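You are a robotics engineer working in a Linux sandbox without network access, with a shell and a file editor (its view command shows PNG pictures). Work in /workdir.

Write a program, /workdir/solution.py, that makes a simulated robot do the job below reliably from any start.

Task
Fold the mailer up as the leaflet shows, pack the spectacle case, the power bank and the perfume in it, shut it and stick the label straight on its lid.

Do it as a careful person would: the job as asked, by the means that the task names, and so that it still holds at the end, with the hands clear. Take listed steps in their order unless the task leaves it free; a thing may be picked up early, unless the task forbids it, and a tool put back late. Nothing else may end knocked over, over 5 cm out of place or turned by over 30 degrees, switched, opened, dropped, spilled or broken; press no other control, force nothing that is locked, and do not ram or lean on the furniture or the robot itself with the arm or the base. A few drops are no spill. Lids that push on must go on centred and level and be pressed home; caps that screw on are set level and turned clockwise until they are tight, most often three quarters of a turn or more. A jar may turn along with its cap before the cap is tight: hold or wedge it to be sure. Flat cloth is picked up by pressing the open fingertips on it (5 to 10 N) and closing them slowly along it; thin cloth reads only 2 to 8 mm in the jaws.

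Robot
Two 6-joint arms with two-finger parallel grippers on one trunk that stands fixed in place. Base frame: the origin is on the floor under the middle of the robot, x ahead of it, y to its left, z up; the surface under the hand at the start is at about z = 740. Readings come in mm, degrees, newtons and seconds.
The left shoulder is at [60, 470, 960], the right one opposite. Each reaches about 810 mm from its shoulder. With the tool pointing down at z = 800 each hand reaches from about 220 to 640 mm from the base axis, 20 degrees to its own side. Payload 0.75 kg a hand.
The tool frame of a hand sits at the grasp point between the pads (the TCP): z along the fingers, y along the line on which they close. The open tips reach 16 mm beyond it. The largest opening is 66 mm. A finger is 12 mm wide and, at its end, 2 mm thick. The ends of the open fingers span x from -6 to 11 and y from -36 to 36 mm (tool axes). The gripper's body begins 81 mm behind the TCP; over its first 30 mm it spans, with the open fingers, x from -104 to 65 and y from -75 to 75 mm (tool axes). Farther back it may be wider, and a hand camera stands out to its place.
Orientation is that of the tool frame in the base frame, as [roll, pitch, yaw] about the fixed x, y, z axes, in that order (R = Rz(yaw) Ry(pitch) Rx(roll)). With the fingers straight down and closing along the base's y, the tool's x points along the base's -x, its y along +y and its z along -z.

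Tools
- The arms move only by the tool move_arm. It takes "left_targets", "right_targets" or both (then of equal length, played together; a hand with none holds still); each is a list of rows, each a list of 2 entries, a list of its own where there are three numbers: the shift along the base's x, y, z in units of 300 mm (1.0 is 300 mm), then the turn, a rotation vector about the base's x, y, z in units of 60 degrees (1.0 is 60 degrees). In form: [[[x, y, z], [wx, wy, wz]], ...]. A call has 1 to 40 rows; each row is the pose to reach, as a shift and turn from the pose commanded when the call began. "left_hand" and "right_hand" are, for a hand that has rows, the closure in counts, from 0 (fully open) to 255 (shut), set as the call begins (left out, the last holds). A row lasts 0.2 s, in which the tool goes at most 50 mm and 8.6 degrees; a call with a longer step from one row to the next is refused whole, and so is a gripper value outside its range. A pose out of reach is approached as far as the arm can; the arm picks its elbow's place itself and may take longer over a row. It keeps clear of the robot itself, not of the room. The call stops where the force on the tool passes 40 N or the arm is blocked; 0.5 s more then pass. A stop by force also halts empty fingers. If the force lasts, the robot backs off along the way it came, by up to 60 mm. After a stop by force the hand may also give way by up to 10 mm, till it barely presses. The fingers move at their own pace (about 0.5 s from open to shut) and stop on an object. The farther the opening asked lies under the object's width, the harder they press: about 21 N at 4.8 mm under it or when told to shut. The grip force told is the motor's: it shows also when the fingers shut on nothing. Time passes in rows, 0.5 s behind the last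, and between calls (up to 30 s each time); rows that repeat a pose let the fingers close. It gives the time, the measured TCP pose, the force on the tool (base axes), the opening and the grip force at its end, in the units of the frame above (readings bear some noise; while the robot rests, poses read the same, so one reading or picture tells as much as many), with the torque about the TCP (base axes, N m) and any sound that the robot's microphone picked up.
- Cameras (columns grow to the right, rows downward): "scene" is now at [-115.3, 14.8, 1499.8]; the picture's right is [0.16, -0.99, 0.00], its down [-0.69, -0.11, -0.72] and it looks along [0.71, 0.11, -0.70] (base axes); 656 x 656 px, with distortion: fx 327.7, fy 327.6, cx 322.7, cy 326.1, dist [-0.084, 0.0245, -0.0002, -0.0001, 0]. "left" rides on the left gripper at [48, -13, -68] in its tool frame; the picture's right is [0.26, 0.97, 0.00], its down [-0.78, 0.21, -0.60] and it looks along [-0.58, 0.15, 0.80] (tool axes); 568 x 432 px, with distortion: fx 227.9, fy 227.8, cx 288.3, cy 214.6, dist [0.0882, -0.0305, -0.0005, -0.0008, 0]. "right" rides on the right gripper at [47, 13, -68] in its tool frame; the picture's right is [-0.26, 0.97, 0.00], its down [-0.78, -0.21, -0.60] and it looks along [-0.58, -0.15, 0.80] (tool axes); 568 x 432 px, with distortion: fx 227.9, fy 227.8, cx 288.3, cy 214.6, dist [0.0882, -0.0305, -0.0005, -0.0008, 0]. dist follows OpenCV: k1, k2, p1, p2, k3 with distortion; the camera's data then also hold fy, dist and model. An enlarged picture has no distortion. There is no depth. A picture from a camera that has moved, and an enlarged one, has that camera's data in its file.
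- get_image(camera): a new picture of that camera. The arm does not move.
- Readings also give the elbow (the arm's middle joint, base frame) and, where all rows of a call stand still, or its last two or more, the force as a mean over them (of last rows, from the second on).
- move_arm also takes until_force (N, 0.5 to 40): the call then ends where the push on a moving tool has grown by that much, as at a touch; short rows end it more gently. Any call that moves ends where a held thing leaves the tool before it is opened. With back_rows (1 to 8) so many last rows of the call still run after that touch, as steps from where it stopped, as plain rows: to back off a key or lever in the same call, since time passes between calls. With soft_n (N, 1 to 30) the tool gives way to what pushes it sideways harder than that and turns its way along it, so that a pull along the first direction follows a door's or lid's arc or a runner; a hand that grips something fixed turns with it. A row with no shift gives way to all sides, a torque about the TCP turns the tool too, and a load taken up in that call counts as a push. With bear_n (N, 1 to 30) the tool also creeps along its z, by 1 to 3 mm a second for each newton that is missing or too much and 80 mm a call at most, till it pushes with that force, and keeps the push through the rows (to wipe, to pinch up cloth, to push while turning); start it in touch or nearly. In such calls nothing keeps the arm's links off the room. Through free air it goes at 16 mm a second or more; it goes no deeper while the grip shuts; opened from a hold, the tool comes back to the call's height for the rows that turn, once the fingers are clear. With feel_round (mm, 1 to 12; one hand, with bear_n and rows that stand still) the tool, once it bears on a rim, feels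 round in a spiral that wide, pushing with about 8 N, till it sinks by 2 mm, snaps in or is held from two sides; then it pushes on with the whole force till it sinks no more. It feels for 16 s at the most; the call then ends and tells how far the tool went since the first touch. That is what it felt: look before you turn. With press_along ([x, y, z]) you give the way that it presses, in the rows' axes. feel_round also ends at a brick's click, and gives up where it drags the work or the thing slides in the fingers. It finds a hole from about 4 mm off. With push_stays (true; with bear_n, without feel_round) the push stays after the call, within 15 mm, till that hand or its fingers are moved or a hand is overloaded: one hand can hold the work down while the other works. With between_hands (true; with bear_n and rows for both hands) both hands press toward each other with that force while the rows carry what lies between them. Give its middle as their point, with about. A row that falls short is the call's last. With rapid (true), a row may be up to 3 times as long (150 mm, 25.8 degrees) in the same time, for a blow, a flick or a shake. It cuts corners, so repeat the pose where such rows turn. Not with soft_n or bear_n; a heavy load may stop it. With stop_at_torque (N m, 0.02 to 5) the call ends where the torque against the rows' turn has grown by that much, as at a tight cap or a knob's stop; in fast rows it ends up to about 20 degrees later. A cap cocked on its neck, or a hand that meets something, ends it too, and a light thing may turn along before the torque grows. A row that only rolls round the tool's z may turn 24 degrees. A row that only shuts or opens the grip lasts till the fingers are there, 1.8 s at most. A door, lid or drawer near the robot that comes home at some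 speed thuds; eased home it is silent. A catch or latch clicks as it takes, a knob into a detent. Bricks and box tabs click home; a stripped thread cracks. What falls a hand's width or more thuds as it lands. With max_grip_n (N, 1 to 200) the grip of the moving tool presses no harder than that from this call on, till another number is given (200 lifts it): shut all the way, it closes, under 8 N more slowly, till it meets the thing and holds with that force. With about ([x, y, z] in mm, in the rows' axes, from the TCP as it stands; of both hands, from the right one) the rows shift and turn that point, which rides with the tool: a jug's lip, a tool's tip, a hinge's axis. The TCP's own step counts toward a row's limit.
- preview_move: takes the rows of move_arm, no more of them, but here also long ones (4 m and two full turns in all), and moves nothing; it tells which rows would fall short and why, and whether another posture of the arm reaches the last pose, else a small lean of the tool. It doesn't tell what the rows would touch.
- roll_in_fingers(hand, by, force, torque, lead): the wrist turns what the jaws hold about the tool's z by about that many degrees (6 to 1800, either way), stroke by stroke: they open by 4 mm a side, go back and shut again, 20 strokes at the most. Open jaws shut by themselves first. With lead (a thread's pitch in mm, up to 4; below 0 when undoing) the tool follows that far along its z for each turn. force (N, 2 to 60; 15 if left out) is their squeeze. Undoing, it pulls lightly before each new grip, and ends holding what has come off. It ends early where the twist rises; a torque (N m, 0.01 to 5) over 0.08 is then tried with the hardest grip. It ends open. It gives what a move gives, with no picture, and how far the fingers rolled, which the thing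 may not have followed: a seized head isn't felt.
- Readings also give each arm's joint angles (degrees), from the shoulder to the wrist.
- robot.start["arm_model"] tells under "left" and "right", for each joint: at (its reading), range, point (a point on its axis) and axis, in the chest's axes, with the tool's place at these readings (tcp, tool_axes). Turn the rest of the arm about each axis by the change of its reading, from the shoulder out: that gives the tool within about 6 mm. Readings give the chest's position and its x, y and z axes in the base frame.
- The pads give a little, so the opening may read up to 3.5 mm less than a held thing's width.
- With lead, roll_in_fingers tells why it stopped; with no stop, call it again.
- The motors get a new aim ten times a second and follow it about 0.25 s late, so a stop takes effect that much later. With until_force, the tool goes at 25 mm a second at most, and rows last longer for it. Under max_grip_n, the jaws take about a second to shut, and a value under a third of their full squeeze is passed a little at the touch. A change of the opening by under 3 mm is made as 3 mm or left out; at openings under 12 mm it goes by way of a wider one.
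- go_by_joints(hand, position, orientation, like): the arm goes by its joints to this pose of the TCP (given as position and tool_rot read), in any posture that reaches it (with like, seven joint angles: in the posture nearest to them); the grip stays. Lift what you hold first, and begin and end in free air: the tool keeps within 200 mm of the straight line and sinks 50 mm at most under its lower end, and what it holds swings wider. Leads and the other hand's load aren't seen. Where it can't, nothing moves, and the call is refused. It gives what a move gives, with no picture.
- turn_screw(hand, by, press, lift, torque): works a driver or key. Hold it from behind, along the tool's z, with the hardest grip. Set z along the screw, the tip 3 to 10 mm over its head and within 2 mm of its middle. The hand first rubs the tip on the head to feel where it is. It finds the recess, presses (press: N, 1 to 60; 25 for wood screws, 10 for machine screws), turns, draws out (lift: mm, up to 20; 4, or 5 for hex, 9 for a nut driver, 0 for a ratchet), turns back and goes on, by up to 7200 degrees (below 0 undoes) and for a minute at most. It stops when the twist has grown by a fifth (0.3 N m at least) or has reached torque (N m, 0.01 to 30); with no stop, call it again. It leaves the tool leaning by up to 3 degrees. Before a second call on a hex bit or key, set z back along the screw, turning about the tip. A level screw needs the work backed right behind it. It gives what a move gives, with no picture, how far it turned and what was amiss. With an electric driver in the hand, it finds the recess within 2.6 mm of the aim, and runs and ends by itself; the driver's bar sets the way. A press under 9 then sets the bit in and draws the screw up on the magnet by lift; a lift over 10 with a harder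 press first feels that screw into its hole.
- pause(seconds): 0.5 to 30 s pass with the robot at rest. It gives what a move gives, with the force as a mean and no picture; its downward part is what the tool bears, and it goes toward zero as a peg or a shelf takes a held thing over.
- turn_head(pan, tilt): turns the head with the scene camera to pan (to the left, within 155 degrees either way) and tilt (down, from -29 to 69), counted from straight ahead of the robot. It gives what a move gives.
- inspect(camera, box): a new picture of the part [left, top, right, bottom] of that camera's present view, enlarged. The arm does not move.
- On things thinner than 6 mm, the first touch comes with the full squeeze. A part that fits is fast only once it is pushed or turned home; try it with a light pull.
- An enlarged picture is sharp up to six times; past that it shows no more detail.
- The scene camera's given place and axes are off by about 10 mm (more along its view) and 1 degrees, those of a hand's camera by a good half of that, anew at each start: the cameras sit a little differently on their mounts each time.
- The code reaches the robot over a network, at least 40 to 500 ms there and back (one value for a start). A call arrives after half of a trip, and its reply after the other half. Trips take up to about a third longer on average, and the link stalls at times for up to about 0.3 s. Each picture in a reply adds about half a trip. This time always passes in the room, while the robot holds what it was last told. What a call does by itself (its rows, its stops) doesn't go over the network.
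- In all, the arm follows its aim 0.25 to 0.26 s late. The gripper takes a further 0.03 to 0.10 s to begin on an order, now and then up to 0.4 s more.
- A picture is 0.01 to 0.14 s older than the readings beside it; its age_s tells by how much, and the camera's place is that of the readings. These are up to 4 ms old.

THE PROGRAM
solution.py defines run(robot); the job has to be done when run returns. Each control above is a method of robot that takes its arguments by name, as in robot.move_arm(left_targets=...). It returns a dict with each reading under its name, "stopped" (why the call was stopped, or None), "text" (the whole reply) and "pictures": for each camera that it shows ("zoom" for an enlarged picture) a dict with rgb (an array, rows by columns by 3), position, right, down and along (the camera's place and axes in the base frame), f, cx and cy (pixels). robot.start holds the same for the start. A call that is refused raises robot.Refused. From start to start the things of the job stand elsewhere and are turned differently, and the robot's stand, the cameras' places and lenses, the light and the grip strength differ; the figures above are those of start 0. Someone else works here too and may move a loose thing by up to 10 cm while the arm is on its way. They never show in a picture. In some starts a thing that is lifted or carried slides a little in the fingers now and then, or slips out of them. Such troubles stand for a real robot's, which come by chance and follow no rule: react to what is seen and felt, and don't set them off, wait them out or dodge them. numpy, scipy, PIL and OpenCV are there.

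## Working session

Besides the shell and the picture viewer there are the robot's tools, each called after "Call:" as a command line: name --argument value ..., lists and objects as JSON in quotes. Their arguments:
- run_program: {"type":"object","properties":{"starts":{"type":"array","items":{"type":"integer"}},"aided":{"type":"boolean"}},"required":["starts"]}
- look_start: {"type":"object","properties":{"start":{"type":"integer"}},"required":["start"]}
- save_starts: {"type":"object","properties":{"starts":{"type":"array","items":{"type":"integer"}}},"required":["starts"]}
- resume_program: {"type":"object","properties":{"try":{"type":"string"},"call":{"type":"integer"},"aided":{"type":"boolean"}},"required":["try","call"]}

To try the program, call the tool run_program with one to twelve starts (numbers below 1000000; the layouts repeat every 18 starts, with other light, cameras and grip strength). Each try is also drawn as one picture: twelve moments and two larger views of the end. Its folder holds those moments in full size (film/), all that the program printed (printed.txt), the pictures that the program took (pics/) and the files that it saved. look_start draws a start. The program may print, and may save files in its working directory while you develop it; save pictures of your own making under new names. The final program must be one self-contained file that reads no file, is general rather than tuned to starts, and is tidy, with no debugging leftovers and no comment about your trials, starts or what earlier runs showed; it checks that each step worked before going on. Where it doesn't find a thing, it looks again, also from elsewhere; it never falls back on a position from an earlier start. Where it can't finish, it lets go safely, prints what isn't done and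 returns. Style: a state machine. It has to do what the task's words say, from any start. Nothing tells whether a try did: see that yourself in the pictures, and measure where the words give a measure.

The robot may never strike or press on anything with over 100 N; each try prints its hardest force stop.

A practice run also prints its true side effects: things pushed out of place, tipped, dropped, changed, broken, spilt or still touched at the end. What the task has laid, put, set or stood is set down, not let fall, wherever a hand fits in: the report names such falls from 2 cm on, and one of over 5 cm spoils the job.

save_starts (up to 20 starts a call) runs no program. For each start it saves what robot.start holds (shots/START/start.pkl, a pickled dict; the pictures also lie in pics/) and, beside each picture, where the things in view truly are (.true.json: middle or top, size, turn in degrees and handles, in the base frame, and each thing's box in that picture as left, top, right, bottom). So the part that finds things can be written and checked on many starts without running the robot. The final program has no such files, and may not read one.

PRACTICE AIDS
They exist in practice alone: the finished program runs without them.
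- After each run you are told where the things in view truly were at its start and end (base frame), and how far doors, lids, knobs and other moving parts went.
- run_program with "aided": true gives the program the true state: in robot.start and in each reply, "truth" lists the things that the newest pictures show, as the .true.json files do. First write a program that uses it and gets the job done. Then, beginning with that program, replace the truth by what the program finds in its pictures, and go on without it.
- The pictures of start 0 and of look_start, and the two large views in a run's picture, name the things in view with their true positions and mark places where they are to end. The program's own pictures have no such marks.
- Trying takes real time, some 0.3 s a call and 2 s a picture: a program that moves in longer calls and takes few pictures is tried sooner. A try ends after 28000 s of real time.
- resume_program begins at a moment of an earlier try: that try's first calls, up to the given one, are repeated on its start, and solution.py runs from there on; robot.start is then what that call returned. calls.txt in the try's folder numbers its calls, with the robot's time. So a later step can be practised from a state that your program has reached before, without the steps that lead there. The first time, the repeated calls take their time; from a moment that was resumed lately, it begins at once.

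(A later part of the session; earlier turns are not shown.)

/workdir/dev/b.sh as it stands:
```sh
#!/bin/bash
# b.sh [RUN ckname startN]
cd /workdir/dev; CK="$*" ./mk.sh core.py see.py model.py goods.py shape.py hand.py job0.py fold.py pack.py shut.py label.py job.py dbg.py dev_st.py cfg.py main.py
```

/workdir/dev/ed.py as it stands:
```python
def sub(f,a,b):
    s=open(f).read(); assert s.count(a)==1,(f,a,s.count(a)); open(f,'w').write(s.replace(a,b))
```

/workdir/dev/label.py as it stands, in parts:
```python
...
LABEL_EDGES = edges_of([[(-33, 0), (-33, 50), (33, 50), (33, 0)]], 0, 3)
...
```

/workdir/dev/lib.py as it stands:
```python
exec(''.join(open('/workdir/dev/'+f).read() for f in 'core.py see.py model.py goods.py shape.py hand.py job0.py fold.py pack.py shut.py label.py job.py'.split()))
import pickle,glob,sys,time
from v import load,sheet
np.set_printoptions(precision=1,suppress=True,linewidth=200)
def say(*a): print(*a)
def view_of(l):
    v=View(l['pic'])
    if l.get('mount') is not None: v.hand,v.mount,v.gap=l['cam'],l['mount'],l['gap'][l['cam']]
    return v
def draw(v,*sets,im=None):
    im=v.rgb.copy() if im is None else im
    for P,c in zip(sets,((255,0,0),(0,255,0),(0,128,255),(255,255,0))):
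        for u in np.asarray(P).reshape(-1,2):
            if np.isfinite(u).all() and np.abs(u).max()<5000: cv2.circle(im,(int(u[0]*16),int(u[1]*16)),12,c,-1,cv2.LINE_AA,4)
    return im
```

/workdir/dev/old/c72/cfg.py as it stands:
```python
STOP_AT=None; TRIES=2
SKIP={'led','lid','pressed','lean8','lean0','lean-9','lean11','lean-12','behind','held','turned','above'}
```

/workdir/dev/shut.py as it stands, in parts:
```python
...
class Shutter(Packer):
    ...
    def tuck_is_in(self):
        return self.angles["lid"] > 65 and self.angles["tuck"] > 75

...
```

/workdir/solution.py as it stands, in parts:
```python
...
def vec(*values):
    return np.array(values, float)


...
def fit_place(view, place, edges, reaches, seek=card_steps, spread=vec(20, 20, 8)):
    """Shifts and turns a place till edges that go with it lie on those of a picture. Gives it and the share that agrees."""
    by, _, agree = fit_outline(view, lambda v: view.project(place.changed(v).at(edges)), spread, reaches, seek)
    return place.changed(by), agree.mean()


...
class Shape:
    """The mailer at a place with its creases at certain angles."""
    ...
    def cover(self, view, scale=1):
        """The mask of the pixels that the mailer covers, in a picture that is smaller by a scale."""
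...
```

```bash
cd /workdir/dev && ls && cat cfg.py && cat shut.py
```

```text
b.sh
cal.pkl
cfg.py
cfg0.py
core.py
d1.py
d2.py
d3.py
d4.py
d5.py
dbg.py
dev_st.py
dry.py
e1.py
e10.py
e11.py
e12.py
e13.py
e14.py
e15.py
e16.py
e17.py
e18.py
e19.py
e2.py
e20.py
e21.py
e22.py
e23.py
e24.py
e25.py
e26.py
e27.py
e28.py
e29.py
e3.py
e30.py
e31.py
e32.py
e33.py
e34.py
e35.py
e36.py
e37.py
e4.py
e40.py
e41.py
e42.py
e5.py
e6.py
e7.py
e8.py
e9.py
ed.py
errs.pkl
f.sh
final.py
fold.py
fold_v1.py
goods.py
hand.py
job.py
job0.py
lab_cases.pkl
label.py
lib.py
lib0.py
main.py
mk.sh
model.py
model_v1.py
more.txt
o.sh
old
opt.py
ov.py
p.py
pack.py
s.sh
see.py
shape.py
shut.py
shut_v1.py
shut_v2.py
st.sh
t1.py
t10.py
t11.py
t12.py
t13.py
t14.py
t15.py
t16.py
t17.py
t18.py
t19.py
t2.py
t20.py
t21.py
t22.py
t23.py
t24.py
t25.py
t26.py
t27.py
t28.py
t29.py
t3.py
t30.py
t31.py
t32.py
t33.py
t34.py
t35.py
t36.py
t37.py
t38.py
t39.py
t4.py
t40.py
t41.py
t42.py
t43.py
t44.py
t45.py
t46.py
t5.py
t50.py
t51.py
t52.py
t53.py
t54.py
t55.py
t56.py
t6.py
t7.py
t8.py
t9.py
v.py
vis0.py
w.sh
STOP_AT=None; TRIES=3
SKIP={'led','lid','pressed','lean9','lean12','lean0','lean-9','behind','held','turned','above','under','r97','r80','r112','r84','gripped','down','roll','drawn','pinched'}


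# ---------------------------------------------------------------- shutting

TUCK_SET = 46.0     # the angle that the tuck keeps once it has been creased
LID_STEEP = 30.0    # a lid that rests farther forward sinks too soon while the tuck is led in
ON_LID = Ry(-8) @ Rx(-12) @ axes(-UP, vec(1, 0, 0))


def tuck(lid_angle, y=0.0):
    return Crease(lid(y).point(lid_angle, 116.5), lid().turn(lid_angle) @ UP, 164, up=lid().turn(lid_angle) @ lid().up)


def wing(lid_angle):
    return Crease(lid(86.5).point(lid_angle, 56), (0, 1, 0), 105, up=lid().turn(lid_angle) @ lid().up)


class Shutter(Packer):
    """Folds the lid's flaps and shuts it."""

    rim = 97.5      # how far from the middle the side wall is held

    def fold_wing(self, hand, holder, rest):
        """Leads a wing round with the front finger and squeezes it against the lid."""
        give, heading = curve({0: rest, 15: rest + 7, 60: rest + 7, 120: rest}), curve({20: 18, 110: 0})

        def stop(t):
            return wing(give(t)).point(t, 38, 2), Rz(heading(t)) @ axes(vec(0, -1, -0.42), vec(1, 0, 0))

        upright = Ry(-21) @ axes(-UP, vec(0, -1, 0))
        holder.travel(((-50, 190, 135), upright), ((-35, 60, 135), upright), grip=SHUT)
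        holder.hold(-12, 20, upright, z=CARD + 52, force=8)
        self.mark('held', holder)
        start, R = wing(rest).point(-42, 50), stop(0)[1]
        hand.travel((start + vec(10, 70, 30), R), (start, R), offset=INNER, grip=OPEN)
        hand.settle(INNER)
        self.mark('behind', hand, INNER)
        for angles in (arc(-25, 20, 14), arc(30, 50, 14), arc(60, 90, 14), arc(100, 135, 14)):
            hand.go(*map(stop, angles), offset=INNER, step=12, push=[wing(rest).force(t, 36) * (t > -10) for t in angles])
            self.mark('led', hand, INNER)
        pinch, R = wing(rest).point(180, 33, 1.4), stop(180)[1]
        hand.go((pinch, R), grip=SHUT, rest=3, step=8)
        self.mark('squeezed', hand)
        hand.go((pinch, R), grip=OPEN, rest=1)
        hand.go((pinch + vec(0, 110, 15), R), step=20)
        holder.let_go(130)
        holder.go(((-50, 190, 135), upright))

    def hold_rim(self, hand):
        """Presses on the top of a side wall, clear of the wing's way, or checks that the hand still does."""
        if self.holding[hand.name] != "rim":
            hand.hold(-5, self.rim, leaning(-90, 35, 180), z=RIM + 2, force=9)
            say('   rim', hand.where())
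            self.holding[hand.name] = "rim"
        if hand.where()[2] < RIM - 6:
            self.rim -= 3
            raise Trouble("the fingertips have slipped off the rim")

    def crease_tuck(self, hand, rest, bent):
        """Pinches the tuck from the side and turns it forward. A lid that leans far forward is first bent back by it."""
        def pinch(lid_angle, t, out=0.0):
            crease = tuck(lid_angle + t / 40, 66)
            R = crease.turn(1.05 * t) @ axes(vec(0, -1, 0), crease.up)
            return crease.point(t, 27) - R[:, 2] * out, R

        hand.travel(pinch(rest, bent, 90), pinch(rest, bent), grip=50)
        hand.settle()
        self.rig.grip(hand.name, SHUT)
        say('   gap', hand.arm.gap)
        require(hand.arm.gap > 0.6, "the tuck is not between the fingers")
        if rest > LID_STEEP:
            hand.go(*[pinch(t, bent) for t in arc(rest, -32)], step=16)
            self.mark('opened', hand)
            rest = self.angles["lid"] = rest / 2 - 12
            hand.go(*[pinch(t, bent) for t in arc(-32, rest)], step=16)
        hand.go(*[pinch(rest, t) for t in arc(bent, 92)], step=14, rest=1)
        self.mark('rolled', hand)
        hand.go(*[pinch(rest, t) for t in arc(92, 48, 15)], step=14)
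        hand.go(pinch(rest, 48), grip=16, rest=1)
        hand.go(pinch(rest, 48, 70))

    def steer_tuck(self, hand, holder, rest, bent):
        """With one finger on the tuck and one on the lid, swings the lid down and leads the tuck in behind the front
        wall."""
        def astride(lid_angle, angle):
            on_tuck = tuck(lid_angle, -24).point(angle, 37, CARD / 2)
            across = on_tuck - lid(-24).point(lid_angle, 90, CARD / 2)
            pitch, gap = max(-10, np.degrees(np.arctan2(-across[2], -across[0]))), np.linalg.norm(across)
            R = Ry(-pitch) @ Rx(-np.interp(lid_angle + angle, (50, 135), (30, 8))) @ axes(-UP, vec(1, 0, 0))
            return (on_tuck + R[:, 1] * gap / 2, R), gap

        def force(lid_angle, angle):
            crease, on_tuck = tuck(lid_angle), min(3.3 * (angle - bent), 215) / 37
            left = min(20 + 3.5 * (lid_angle - rest), 165) - on_tuck * (37 + 116.5 * np.cos(np.radians(angle)))
            return crease.turn(angle) @ crease.up * on_tuck + crease.up * max(0.0, left) / 90

        (point, R), gap = astride(rest, bent - 14)
        hand.travel((point + vec(0, 170, 40), R), (point + UP * 22, R), (point, R), grip=gap)
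        hand.settle()
        self.mark('above', hand)
        more = np.zeros(3)
        for leg in ([(rest, bent), (20, bent + 7)], [(32, bent + 11), (42, bent + 15)], [(46, 80)], [(46, 92)], [(46, 104)],
                    [(47, 113)], [(53, 113)], [(59, 112)], [(64, 110)], [(68, 107)], [(71, 104)], [(73, 101)]):
            leg = [(max(rest, lid_angle), angle) for lid_angle, angle in leg]
            hand.go(*[astride(*at)[0] for at in leg], grip=astride(*leg[-1])[1], step=6, rest=1, braced=0.7,
                    push=[force(*at) + more for at in leg])
            more = np.clip(more + vec(0.3, 0, 0.3) * hand.miss(), -6, 6)
            say('   miss', hand.miss(), more, 'rim', self.right.where())
            self.mark(f'steer{tuple(map(round, leg[-1]))}', hand)
            if leg[-1][0] < 65:
                self.hold_rim(holder)
        hand.go((lid(-24).point(75, 90, CARD / 2), ON_LID), offset=vec(0, hand.arm.opening / 2, 16), push=-4 * UP, step=6,
                braced=0.7)
        self.mark('turned', hand)

    def tuck_is_in(self):
        return self.angles["lid"] > 65 and self.angles["tuck"] > 75

    def press_lid(self, hand):
        for angle, down in ((78, 3), (85, 4), (90, 6), (91, 12)):
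            hand.go((lid(-24).point(angle, 96, CARD / 2), ON_LID), offset=FINGER, grip=OPEN, step=6, push=-down * UP, rest=1)
            self.mark('down', hand, FINGER)
        hand.let_go(130)

    def check_shut(self):
        """Looks along the lid from the side: from above, a lid that has sprung open has the outline of a shut one."""
        self.left.travel(((0, 240, 135), leaning(-90, 50)), grip=OPEN)
        view, shut = self.rig.look("left"), {**self.angles, "lid": 90.0, "tuck": 90.0}
        card = Evidence(view).votes > 0
        above = cv2.dilate(Shape(self.box, shut).cover(view), np.ones((9, 9))) == 0
        share, angle = max((card[above & (Shape(self.box, {**shut, "lid": angle, "tuck": 170}).cover(view) > 0)].mean(), -angle)
                           for angle in range(10, 81, 10))
        say('   lid share', share, angle)
        self.clear(self.left)
        self.angles = shut if share < 0.2 else {**shut, "lid": -angle, "tuck": TUCK_SET}
        require(self.angles is shut, "the lid has sprung open")
        self.see()
```

```bash
cd /workdir/dev && cat job.py
```

```text
# ---------------------------------------------------------------- the state machine

# Where the mailer is to stand for each stage (x, y, turn), and the zones round it (x from, x to, y from, y to, in its
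# axes) that its flaps and the hands then need.
FLAPS, WALLS = (-56, 56, -228, 228), (-62, 70, -105, 105)
STANDS = {"back wall": ((315, 0, 20), (FLAPS, (59, 295, -140, 140))),
          "front wall": ((414, 10, -2), (FLAPS, (-110, 80, -240, 0))),
          "left side": ((390, -5, -16), (FLAPS, (-30, 60, 0, 275))),
          "right flap": ((390, 125, 16), (WALLS, (-20, 70, -344, 0))),
          "right roll": ((390, 75, 16), (WALLS, (-90, 20, -285, 0))),
          "packing": ((364, 55, 0), (WALLS,))}

# What a state does; and after trouble: the creases to look at, the part that a hand keeps hold of lest the mailer tip
# over, and the state in which to go on, if another.
State = namedtuple("State", "action creases held fallback", defaults=[None, None, None])


class Job(Labeller):
    """Each state does one step and checks it. After trouble the hands withdraw and the step is tried anew."""

    def __init__(self, robot):
        super().__init__(robot)
        self.stands, self.step = {}, "find the mailer"

    def do_plan(self):
        """Chooses places for the mailer that keep clear of the goods and the label's feeder."""
        edge = np.array([(a, b, 0) for t in np.linspace(-0.5, 0.5, 15) for s in (-0.5, 0.5) for a, b in ((t, s), (s, t))])
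        things = np.vstack([self.seek_good(good).at(edge * good.size) for good in GOODS]
                           + [self.seek_label().at(edge * [120, 118, 0] + [51, 0, 0])])
        self.park(*HANDS)

        def clearance(place, zones):
            x, y, _ = place.local(things).T
            return min(np.max([x0 - x, x - x1, y0 - y, y - y1], 0).min() for x0, x1, y0, y1 in zones)

        for stage, (usual, zones) in STANDS.items():
            places = [Place(*usual).changed((0, y, 0)) for y in sorted(range(-40, 61, 5), key=abs)]
            self.stands[stage] = max(places, key=lambda place: min(15, clearance(place, zones)))
            say('   stand', stage, self.stands[stage].origin, clearance(self.stands[stage], zones))

    def bring_blank(self, stage, *creases):
        """Drags the blank till it lies near its place."""
        for _ in range(3):
            if self.box.near(self.stands[stage], 14, 4):
                return
            self.drag(self.stands[stage])
            self.see(*creases)
        require(self.box.near(self.stands[stage], 30, 8), "the mailer does not slide")

    def bring_box(self, hand, grip, stage, force, *creases):
        """Slides the mailer to its place by the hand that pinches it."""
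        self.carry(hand, grip, self.stands[stage], force)
        self.see(*creases)
        require(self.box.near(self.stands[stage], 25, 7), "the mailer does not slide")

    def do_lid_edge(self):
        for _ in range(5):
            self.bring_blank("back wall", "lid")
            if self.angles["lid"] + self.angles["back"] >= 2.5:
                return
            self.lift_lid()
            self.see("lid")
        require(self.angles["lid"] >= 2.5, "the lid has fallen back flat")

    def do_back_wall(self):
        self.raise_back_wall()
        self.clear()
        self.expect({"back": (26, 70)})

    def do_front_edge(self):
        self.bring_blank("front wall", "back")
        for _ in range(4):
            if self.angles["front"] >= 9:
                return
            self.lift_front_wall()
            self.see("front", "back")
        require(self.angles["front"] >= 6, "the front wall has fallen back flat")

    def do_front_wall(self):
        for _ in range(2):
            self.raise_front_wall()
            self.clear()
            self.angles.update({f"{side} front ear": -41.0 for side in HANDS})
            self.expect({"front": (77, 104)}, "back", "left front ear", "right front ear")
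            if self.angles["front"] >= 86:
                return

    def do_front_ear(self, side):
        hand, holder = self.pair(side)
        self.take_front_wall(holder)
        for gap in (15, 11, 7):
            self.fold_front_ear(hand, gap)
            self.expect({f"{side} front ear": (66, 108)}, "back")
            if self.angles[f"{side} front ear"] >= 86:
                return

    def do_back_ear(self, side):
        hand, holder = self.pair(side)
        self.take_front_wall(holder)
        self.fold_back_ear(hand, self.angles["back"])
        self.expect({f"{side} back ear": (68, 108)}, "back")

    def do_left_flap(self):
        holder, hinge, (point, R) = self.right, Crease((59, 45, 0), (-1, 0, 0), 0), self.wall_grip()

        def change_hold():
            self.leave_front_wall(holder)
            self.angles.update({"left outer": 90.0, "left top": 80.0})
            self.see("back")
            self.take_back_ear(holder)

        self.take_front_wall(holder)
        self.bring_box(holder, (point, R), "left side", 14, "back")
        self.raise_side(self.left, holder, (point, R), (hinge.carry(16, point), hinge.turn(16) @ R), 8, change_hold)
        self.expect({"left outer": (30, 70), "left top": (24, 70)})

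    def do_left_roll(self):
        holder, heard = self.right, self.rig.clicks
        self.take_back_ear(holder)
        self.seat_back_ear(holder)
        self.straighten_lid(self.left)
        self.ease_back_wall(holder)
        self.roll_side(self.left)
        self.latch(self.left, heard)
        self.leave_back_ear(holder)
        self.leave_roll(self.left)
        self.rolled("left")

    def do_right_flap(self):
        holder, hinge, (point, R) = self.left, Crease((0, 99.4, 0), (0, -1, 0), 0), self.roll_grip()
        self.clear()
        self.expect({"left outer": (80, 100)}, "back", "lid")
        self.take_roll(holder)
        self.bring_box(holder, (point, R), "right flap", 10, "back", "lid")
        self.raise_side(self.right, holder, (point, R), (hinge.carry(7, vec(*point)), self.roll_grip(10)[1]), 19)
        self.expect({"right outer": (30, 70), "right top": (24, 70)})

    def do_right_roll(self):
        heard = self.rig.clicks
        self.take_roll(self.left)
        self.bring_box(self.left, self.roll_grip(), "right roll", 14, "right outer", "right top")
        self.roll_side(self.right)
        self.latch(self.right, heard)
        self.leave_roll(self.right)
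        self.rolled("right")

    def rolled(self, side):
        self.angles.update({"front": 90.0, "back": 90.0, f"{side} front ear": 90.0, f"{side} back ear": 90.0,
                            f"{side} outer": 90.0, f"{side} top": 85.0, f"{side} inner": 95.0})

    def do_place(self):
        for _ in range(3):
            self.take_roll(self.left)
            self.carry(self.left, self.roll_grip(), self.stands["packing"], 4)
            self.leave_roll(self.left)
            self.clear()
            self.expect({"left outer": (80, 100), "right outer": (80, 100)}, "lid")
            if self.box.near(self.stands["packing"], 10, 3):
                break
        self.park(*HANDS)

    def do_pack(self, good):
        put = self.take_good(good)
        self.put_good(good, put)
        for _ in range(2):
            aside = self.check_packed(good)
            say('   aside', aside)
            if abs(aside) + good.size[0] / 2 < 78 or good is not GOODS[-1]:
                return
            self.shift_packed(good, put, aside)

    def do_wing(self, side):
        hand, holder = self.pair(side)
        self.fold_wing(hand, holder, self.angles["lid"])
        self.clear()
        self.expect({f"{side} wing": (78, 108)}, "lid")

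    def do_tuck(self):
        if not self.tuck_is_in():
            self.hold_rim(self.right)
            self.crease_tuck(self.left, self.angles["lid"], min(self.angles["tuck"], TUCK_SET))
            self.expect({"tuck": (24, 68)}, "lid")

    def do_shut(self):
        if self.tuck_is_in():
            self.left.travel((lid(-24).point(45, 96), ON_LID), offset=FINGER, grip=OPEN)
        else:
            self.hold_rim(self.right)
            self.steer_tuck(self.left, self.right, self.angles["lid"], np.clip(self.angles["tuck"], 40, TUCK_SET))
        self.press_lid(self.left)
        self.right.let_go(130)
        self.holding["right"] = None
        self.clear()
        self.check_shut()

    def do_peel(self):
        """Peels the label off, unless the feeder is empty because the hand has it already."""
        self.park(*HANDS)
        try:
            place = self.seek_label()
        except Trouble:
            if "right" in self.taken:
                return
            raise
        self.taken.pop("right", None)
        self.peel_label(place)

    def do_lay(self):
        self.lay_label(self.aim_label())

    def do_press(self):
        self.press_label()
        self.park(*HANDS)
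        self.check_label()

    def pair(self, side):
        """The hand on a side and the other one."""
        return self.hands[::SIDE[side]]

    def withdraw(self, keep=(), held=None):
        """Lets go of everything, but for what the hands to keep are carrying and a part that is to stay held, and takes
        the hands off the mailer."""
        self.rig.take(self.robot.pause(seconds=1.5))
        if self.arms["left"].gap < 12:
            self.taken.pop("left", None)
        hands = [hand for hand in self.hands if not held or self.holding[hand.name] != held]
        for hand in hands:
            (p, R), name = hand.arm.pose(), hand.name
            hand.arm.trim = np.zeros(3)
            self.rig.go(name, (p, R))
            if name in self.taken:
                hand.rise(150, step=12)
                if name not in keep:
                    self.put_back(name)
            elif p[2] < TABLE + 150:
                self.rig.grip(name, min(OPEN, hand.arm.gap + 20), max_grip_n=200)
                self.rig.go(name, (p - R[:, 2] * 30 + UP * 20, R), step=12)
                hand.rise(150, step=20)
            self.holding[name] = None
            self.rig.jump(name, hand.arm.aim)
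        if self.box:
            self.clear(*[hand for hand in hands if hand.name not in self.taken])

    def recover(self, state):
        self.withdraw(["right"], state.held)
        if state.creases is not None:
            self.see(*state.creases)

    def states(self):
        """The states by name, in their order."""
        ears = (("front", self.do_front_ear), ("back", self.do_back_ear))
        return {
            "find the mailer": State(self.survey),
            "calibrate": State(self.calibrate, fallback="find the mailer"),
            "find the other things": State(self.do_plan),
            "lift the lid": State(self.do_lid_edge, ["lid"]),
            "raise the back wall": State(self.do_back_wall, ["back", "lid"], fallback="lift the lid"),
            "lift the front wall": State(self.do_front_edge, ["front", "back"]),
            "raise the front wall": State(self.do_front_wall, ["front", "back"], fallback="lift the front wall"),
            **{f"fold the {side} {end} ear": State(partial(action, side), ["back", f"{side} {end} ear"], "front")
               for side in HANDS[::-1] for end, action in ears},
            "raise the left flap": State(self.do_left_flap, ["back", "left outer", "left top"], "front"),
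            "roll the left wall": State(self.do_left_roll, ["back", "left outer", "left top", "left inner"], "ear"),
            "raise the right flap": State(self.do_right_flap, ["right outer", "right top"]),
            "roll the right wall": State(self.do_right_roll, ["right outer", "right top", "right inner"]),
            "place the mailer": State(self.do_place, ["lid"]),
            **{f"pack the {good.name}": State(partial(self.do_pack, good), ["lid"]) for good in GOODS},
            **{f"fold the {side} wing": State(partial(self.do_wing, side), ["lid", f"{side} wing"]) for side in HANDS},
            "fold the tuck": State(self.do_tuck, ["lid", "tuck"]),
            "shut the lid": State(self.do_shut, ["lid", "tuck"], fallback="fold the tuck"),
            "peel the label": State(self.do_peel, []),
            "lay the label": State(self.do_lay, fallback="peel the label"),
            "press the label on": State(self.do_press),
        }

    def run(self):
        states, troubles, recovering = self.states(), Counter(), False
        order = [*states, "done"]
        while self.step != "done":
            state, rest = states[self.step], order[order.index(self.step):]
            try:
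                if recovering:
                    self.recover(state)
                    self.step, recovering = state.fallback or self.step, False
                else:
                    self.enter(self.step)
                    state.action()
                    self.step = rest[1]
            except (Trouble, self.robot.Refused) as trouble:
                print(f"Could not {self.step}: {trouble}.")
                say(f"TROUBLE {self.step}: {trouble}")
                self.mark('trouble', self.left)
                troubles[self.step] += 1
                recovering = True
                if troubles[self.step] >= TRIES:
                    with suppress(Trouble, self.robot.Refused):
                        self.withdraw()
                    print("Stopped. Not done: " + ", ".join(rest[:-1]) + ".")
                    return
        print("The mailer is folded, packed, shut and labelled.")
```

```bash
cd /workdir/dev
python3 final.py; cp ../solution.py old/final_105pre.py; timeout 300 python3 d4.py 2>&1 | tail -15; ./b.sh; cat main.py; cat hand.py
```

```text
1809 128         share, angle = max((card[above & (Shape(self.box, {**shut, "lid": angle, "tuck": 170}).cover(view) > 0)].mean(), -angle)
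1930 131         fits = [fit_place(view, place, LABEL_EDGES, (far, 0.6 * far + 1, 4, 3), seek, vec(20, 20, 8, 5)) for far in (5, 9, 14, 20)]
2312 lines
latch:1523 r n=3 [ -6. -94.  25.] [ 57.  46.  76. -20.  44.  54.] r.inner/rail=-14
## place the mailer
## pack the power bank
## pack the perfume
## pack the spectacle case
## fold the left wing
fold_wing:1770 l n=4 [ 70.  61. 122.] [  23.   33.  107.   92.   58. -137.] l.wing/rail=1
## fold the right wing
fold_wing:1770 r n=4 [ 70. -61. 122.] [  35.   40.   93.   96.   49. -128.] r.wing/rail=1
## fold the tuck
   rim [-5. 98. 66.]
   gap 0.0
Could not fold the tuck: the tuck is not between the fingers.
TROUBLE fold the tuck: the tuck is not between the fingers
rows 1617 calls 249
TN={'front':'front wall','back':'back wall','lid':'lid','tuck':'tuck flap'}
for _s in HANDS: TN.update({f'{_s} front ear':f'{_s} front ear',f'{_s} back ear':f'{_s} back ear',f'{_s} outer':f'{_s} outer wall',f'{_s} top':f'{_s} wall top',f'{_s} inner':f'{_s} inner wall',f'{_s} wing':f'{_s} lid wing'})
def tru(n): t=TRUTH.get('mailer '+TN[n]); return '-' if not t else f"{t['now']:.0f}{'' if t['t']==NOW[0] else '?'}"
def _seen(j,sh,names,mis):
    LOG[-1].update(name='see '+j.state[-12:],shape=(vec(*sh.place.origin[:2],sh.place.angle),dict(sh.angles)),names=names)
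    p=vec(*sh.place.origin[:2],sh.place.angle)
    say('   see',len(LOG)-1,p,p-true_place() if 'mailer' in TRUTH else '',f'{mis:.3f}',' '.join(f"{n}={sh.angles[n]:.0f}/{tru(n)}" for n in names),'tilt',TRUTH['mailer']['tilt'] if 'mailer' in TRUTH else '')
def _enter(j,state):
    j.state=state; n=j.entered=getattr(j,'entered',-1)+1
    if state==STOP_AT: raise SystemExit
    if j.box is not None and not j.__dict__.pop('fresh',0): checkpoint(str(n))
    say('##',n,state,NOW[0],angles()); save()
def _mark2(j,tag,h,off=TIP,**k):
    if 'mailer' not in TRUTH or j.box is None: return
    if 'label' in j.state:
        a=h.arm; j.rig.look('scene',a.point()*[1,1,0]+vec(0,40*(a.point()[1]>-150),820),100,name=tag); t=TRUTH['label']; say('  ',tag,'tip',a.point(),'F',a.force,'g',a.gap,'lab',vec(*t['centre']),t['yaw'],t['tilt'])
    elif tag in SKIP: say('  ',tag,h.name[0],h.where(off),'F',h.mirror*(j.box.R.T@h.arm.force),'g',h.arm.gap)
    else: snap(tag,20,0,50,230); say('  ',tag,len(LOG)-1,h.name[0],h.where(off),'F',h.mirror*(j.box.R.T@h.arm.force),'g',h.arm.gap,angles(),true_mailer(),'t',TRUTH['mailer']['tilt'])
Job.seen=_seen; Job.enter=_enter; Job.mark=_mark2
@guarded
def run(robot):
    j=JOB[0]=Job(robot); state='find the mailer'
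    if restore(j): state=globals().get('FROM') or j.state; j.fresh=1; j.entered-=1
    j.step=state
    try: j.run()
    except SystemExit: pass
    say('END',j.state,angles())


# ---------------------------------------------------------------- a hand at the mailer

FINGER = vec(0, 34, 16)     # the tip of the open gripper's working finger


class Hand:
    """A hand at work on the mailer. It is told everything in the mailer's axes, as if it were the left hand."""

    def __init__(self, job, name):
        self.job, self.name, self.rig, self.arm = job, name, job.rig, job.rig.arms[name]
        self.mirror = MIRROR[name]

    def pose(self, point, R, offset=TIP):
        m, box = self.mirror, self.job.box
        return pose_at(box.at(m * point), box.R @ (m[:, None] * R * m), m * offset)

    def where(self, offset=TIP):
        return self.mirror * self.job.box.local(self.arm.point(self.mirror * offset))

    def miss(self):
        return self.mirror * (self.rig.miss(self.name) @ self.job.box.R)

    def go(self, *stops, offset=TIP, push=(0, 0, 0), braced=0.0, grip=None, **options):
        """Leads a point of the tool through stops, each a place and the tool's axes. With braced, the other hand
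        pushes back with that share of the level push."""
        paths = {self.name: [self.pose(*stop, offset) for stop in stops]}
        pushes = {self.name: self.job.box.way(self.mirror * np.atleast_2d(push))}
        if braced:
            other = self.rig.arms[OTHER[self.name]]
            paths[other.hand] = [other.aim]
            pushes[other.hand] = pushes[self.name] * vec(-braced, -braced, 0) + UP * other.push[2]
        self.rig.move(paths, pivot=self.mirror * offset, push=pushes, grip=None if grip is None else {self.name: grip},
                      **options)

    def travel(self, *stops, offset=TIP, **options):
        """Goes by the joints to the first stop and straight on through the others."""
        poses = [self.pose(*stop, offset) for stop in stops]
        self.rig.go(self.name, *self.rig.by_joints(self.name, poses[0]), *poses[1:], **options)

    def settle(self, offset=TIP):
        self.rig.settle(self.name, self.mirror * offset)

    def rise(self, height, **options):
        self.arm.trim = np.zeros(3)
        self.rig.shift(self.name, UP * max(0.0, TABLE + height - self.arm.aim[0][2]), **options)

    def hold(self, x, y, R, z=CARD + 1, force=12.0, grip=SHUT):
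        """Presses the fingertips on the card."""
        self.travel(((x, y, z + 80), R), ((x, y, z + 7), R), grip=grip)
        self.go(((x, y, z), R), step=4)
        self.go(((x, y, z), R), push=(0, 0, -force))

    def let_go(self, height=90.0):
        self.rig.shift(self.name, UP * 6, step=6)
        self.rise(height)
```

```bash
cd /workdir/dev && cat d4.py | head -60; grep -n "fits = \[fit_place" -B12 -A12 label.py
```

```text
# dry run of the state machine: d4.py [v] [python to exec]
import sys
exec(open('lib.py').read()); exec(open('dry.py').read())
VERBOSE='v' in sys.argv[1:]
TYP={'lid':5,'back':44,'front':13,'left outer':47,'right outer':47,'left top':35,'right top':35,'tuck':44}
DY=0
for a in sys.argv[1:]:
    if '=' in a: exec(a)
def sync(j):
    for n,a in j.angles.items():
        w=n.split(' ',1)
        if w[0] in HANDS: STATE[w[0]][w[1]]=a
        else: state(**{n:a})
def see(j,*names):
    if j.state=='lift the lid' and getattr(j,'pried',0): j.angles['lid']=TYP['lid']
    if j.state=='raise the back wall': j.angles['back']=TYP['back']
    if j.state=='lift the front wall' and 'front' in names: j.angles['front']=TYP['front']
    if j.state=='fold the right back ear': j.angles['back']=TYP['back']-10
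    sync(j)
def enter(j,s):
    j.state=s; sync(j); print('##',s); j.rig.clicks=0
    if s=='peel the label': raise SystemExit
def mark(j,tag,h,off=None,**k):
    if tag=='trouble': raise SystemExit
    if tag=='lid': j.pried=1
    if tag=='lean-9': j.rig.clicks+=2
    if tag=='drawn': sync(j)
    if tag=='r112' and h.name=='right': state('right',outer=90,top=90,inner=90)
    if tag.startswith('steer'): a,b=eval(tag[5:]); state(lid=a,tuck=b)
    if VERBOSE: print('--',tag)
Job.see=see; Job.check_shut=lambda j:(j.left.travel(((0, 240, 135), leaning(-90, 50)), grip=OPEN),j.clear(j.left)); Job.enter=enter; Job.mark=mark; Job.do_pack=lambda j,g:None; DryRobot.Refused=KeyError
j=dry_job(Job,320,60,-20); j.stands={k:Place(*u).changed((0,DY,0)) for k,(u,z) in STANDS.items()}
j.step='lift the lid'
try: j.run()
except SystemExit: print('rows',j.robot.rows,'calls',j.robot.calls)
if 'foot' in sys.argv: [print(k,v) for k,v in FOOT.items() if v[0]>150]
107-        return best[1]
108-
109-    def peel_label(self, place):
110-        """Closes in on the label by the hand's camera, pinches one end and peels it off toward the other."""
111-        rig, (grip, bend) = self.rig, self.plan_peel(place)
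112-        say('   plan', grip.end, bend, grip.R[:, 2], grip.R[:, 1], self.arms['right'].readings_for(*grip.pose(place, bend)))
113-        p, R = grip.pose(place, bend)
114-        above = p - R[:, 2] * 25 + UP * 55 + R[:, 0] * (20 if R[:, 0] @ place.R[:, 0] > 0 else -25)
115-        rig.go("right", *rig.over("right", (above, R), FEEDER_TOP + 110), (above, R), grip=OPEN)
116-        before = place  # dev
117-        view = rig.look("right")
118-        seek = paper_steps(view, place.origin)
119:        fits = [fit_place(view, place, LABEL_EDGES, (far, 0.6 * far + 1, 4, 3), seek, vec(20, 20, 8, 5)) for far in (5, 9, 14, 20)]
120-        place, share = max(fits, key=lambda fit: fit[1] - 0.01 * abs(fit[0].origin[2] - FEEDER_TOP))
121-        say('   fit', round(share, 2), place.origin - before.origin, place.angle - before.angle)
122-        require(share > 0.4 and abs(place.origin[2] - FEEDER_TOP) < 12, "the label is not where it was")
123-        normal, along, gap = grip.hinge.turn(bend) @ UP, grip.hinge.turn(bend) @ grip.R[:, 2], 16 + 0.45 * bend
124-
125-        def under(angle, opening, below=0.0, back=0.0):
126-            """The pose in which the lower finger carries the label's edge at this angle."""
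127-            edge = grip.hinge.point(angle, STRIP) - grip.hinge.point(bend, STRIP)
128-            return grip.pose(place, bend, edge + normal * (opening / 2 - below) - along * back)
129-
130-        start = under(0, gap, 6, 28)
131-        rig.go("right", (start[0] + UP * 45, start[1]), start, grip=gap)
```

```bash
cd /workdir/dev && python3 - <<'EOF'
from ed import sub
sub('label.py','''        fits = [fit_place(view, place, LABEL_EDGES, (far, 0.6 * far + 1, 4, 3), seek, vec(20, 20, 8, 5)) for far in (5, 9, 14, 20)]
''','''        fits = [fit_place(view, place, LABEL_EDGES, (far, 0.6 * far + 1, 4, 3), seek, vec(20, 20, 8, 5))
                for far in (5, 9, 14, 20)]
''')
sub('shut.py','''        share, angle = max((card[above & (Shape(self.box, {**shut, "lid": angle, "tuck": 170}).cover(view) > 0)].mean(), -angle)
                           for angle in range(10, 81, 10))
''','''        sprung = {angle: Shape(self.box, {**shut, "lid": angle, "tuck": 170}).cover(view) > 0 for angle in range(10, 81, 10)}
        share, angle = max((card[above & cover].mean(), -angle) for angle, cover in sprung.items())
''')
EOF
python3 final.py; ./b.sh; wc -l ../solution.py
```

```text
2313 lines
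2508 ../solution.py
```

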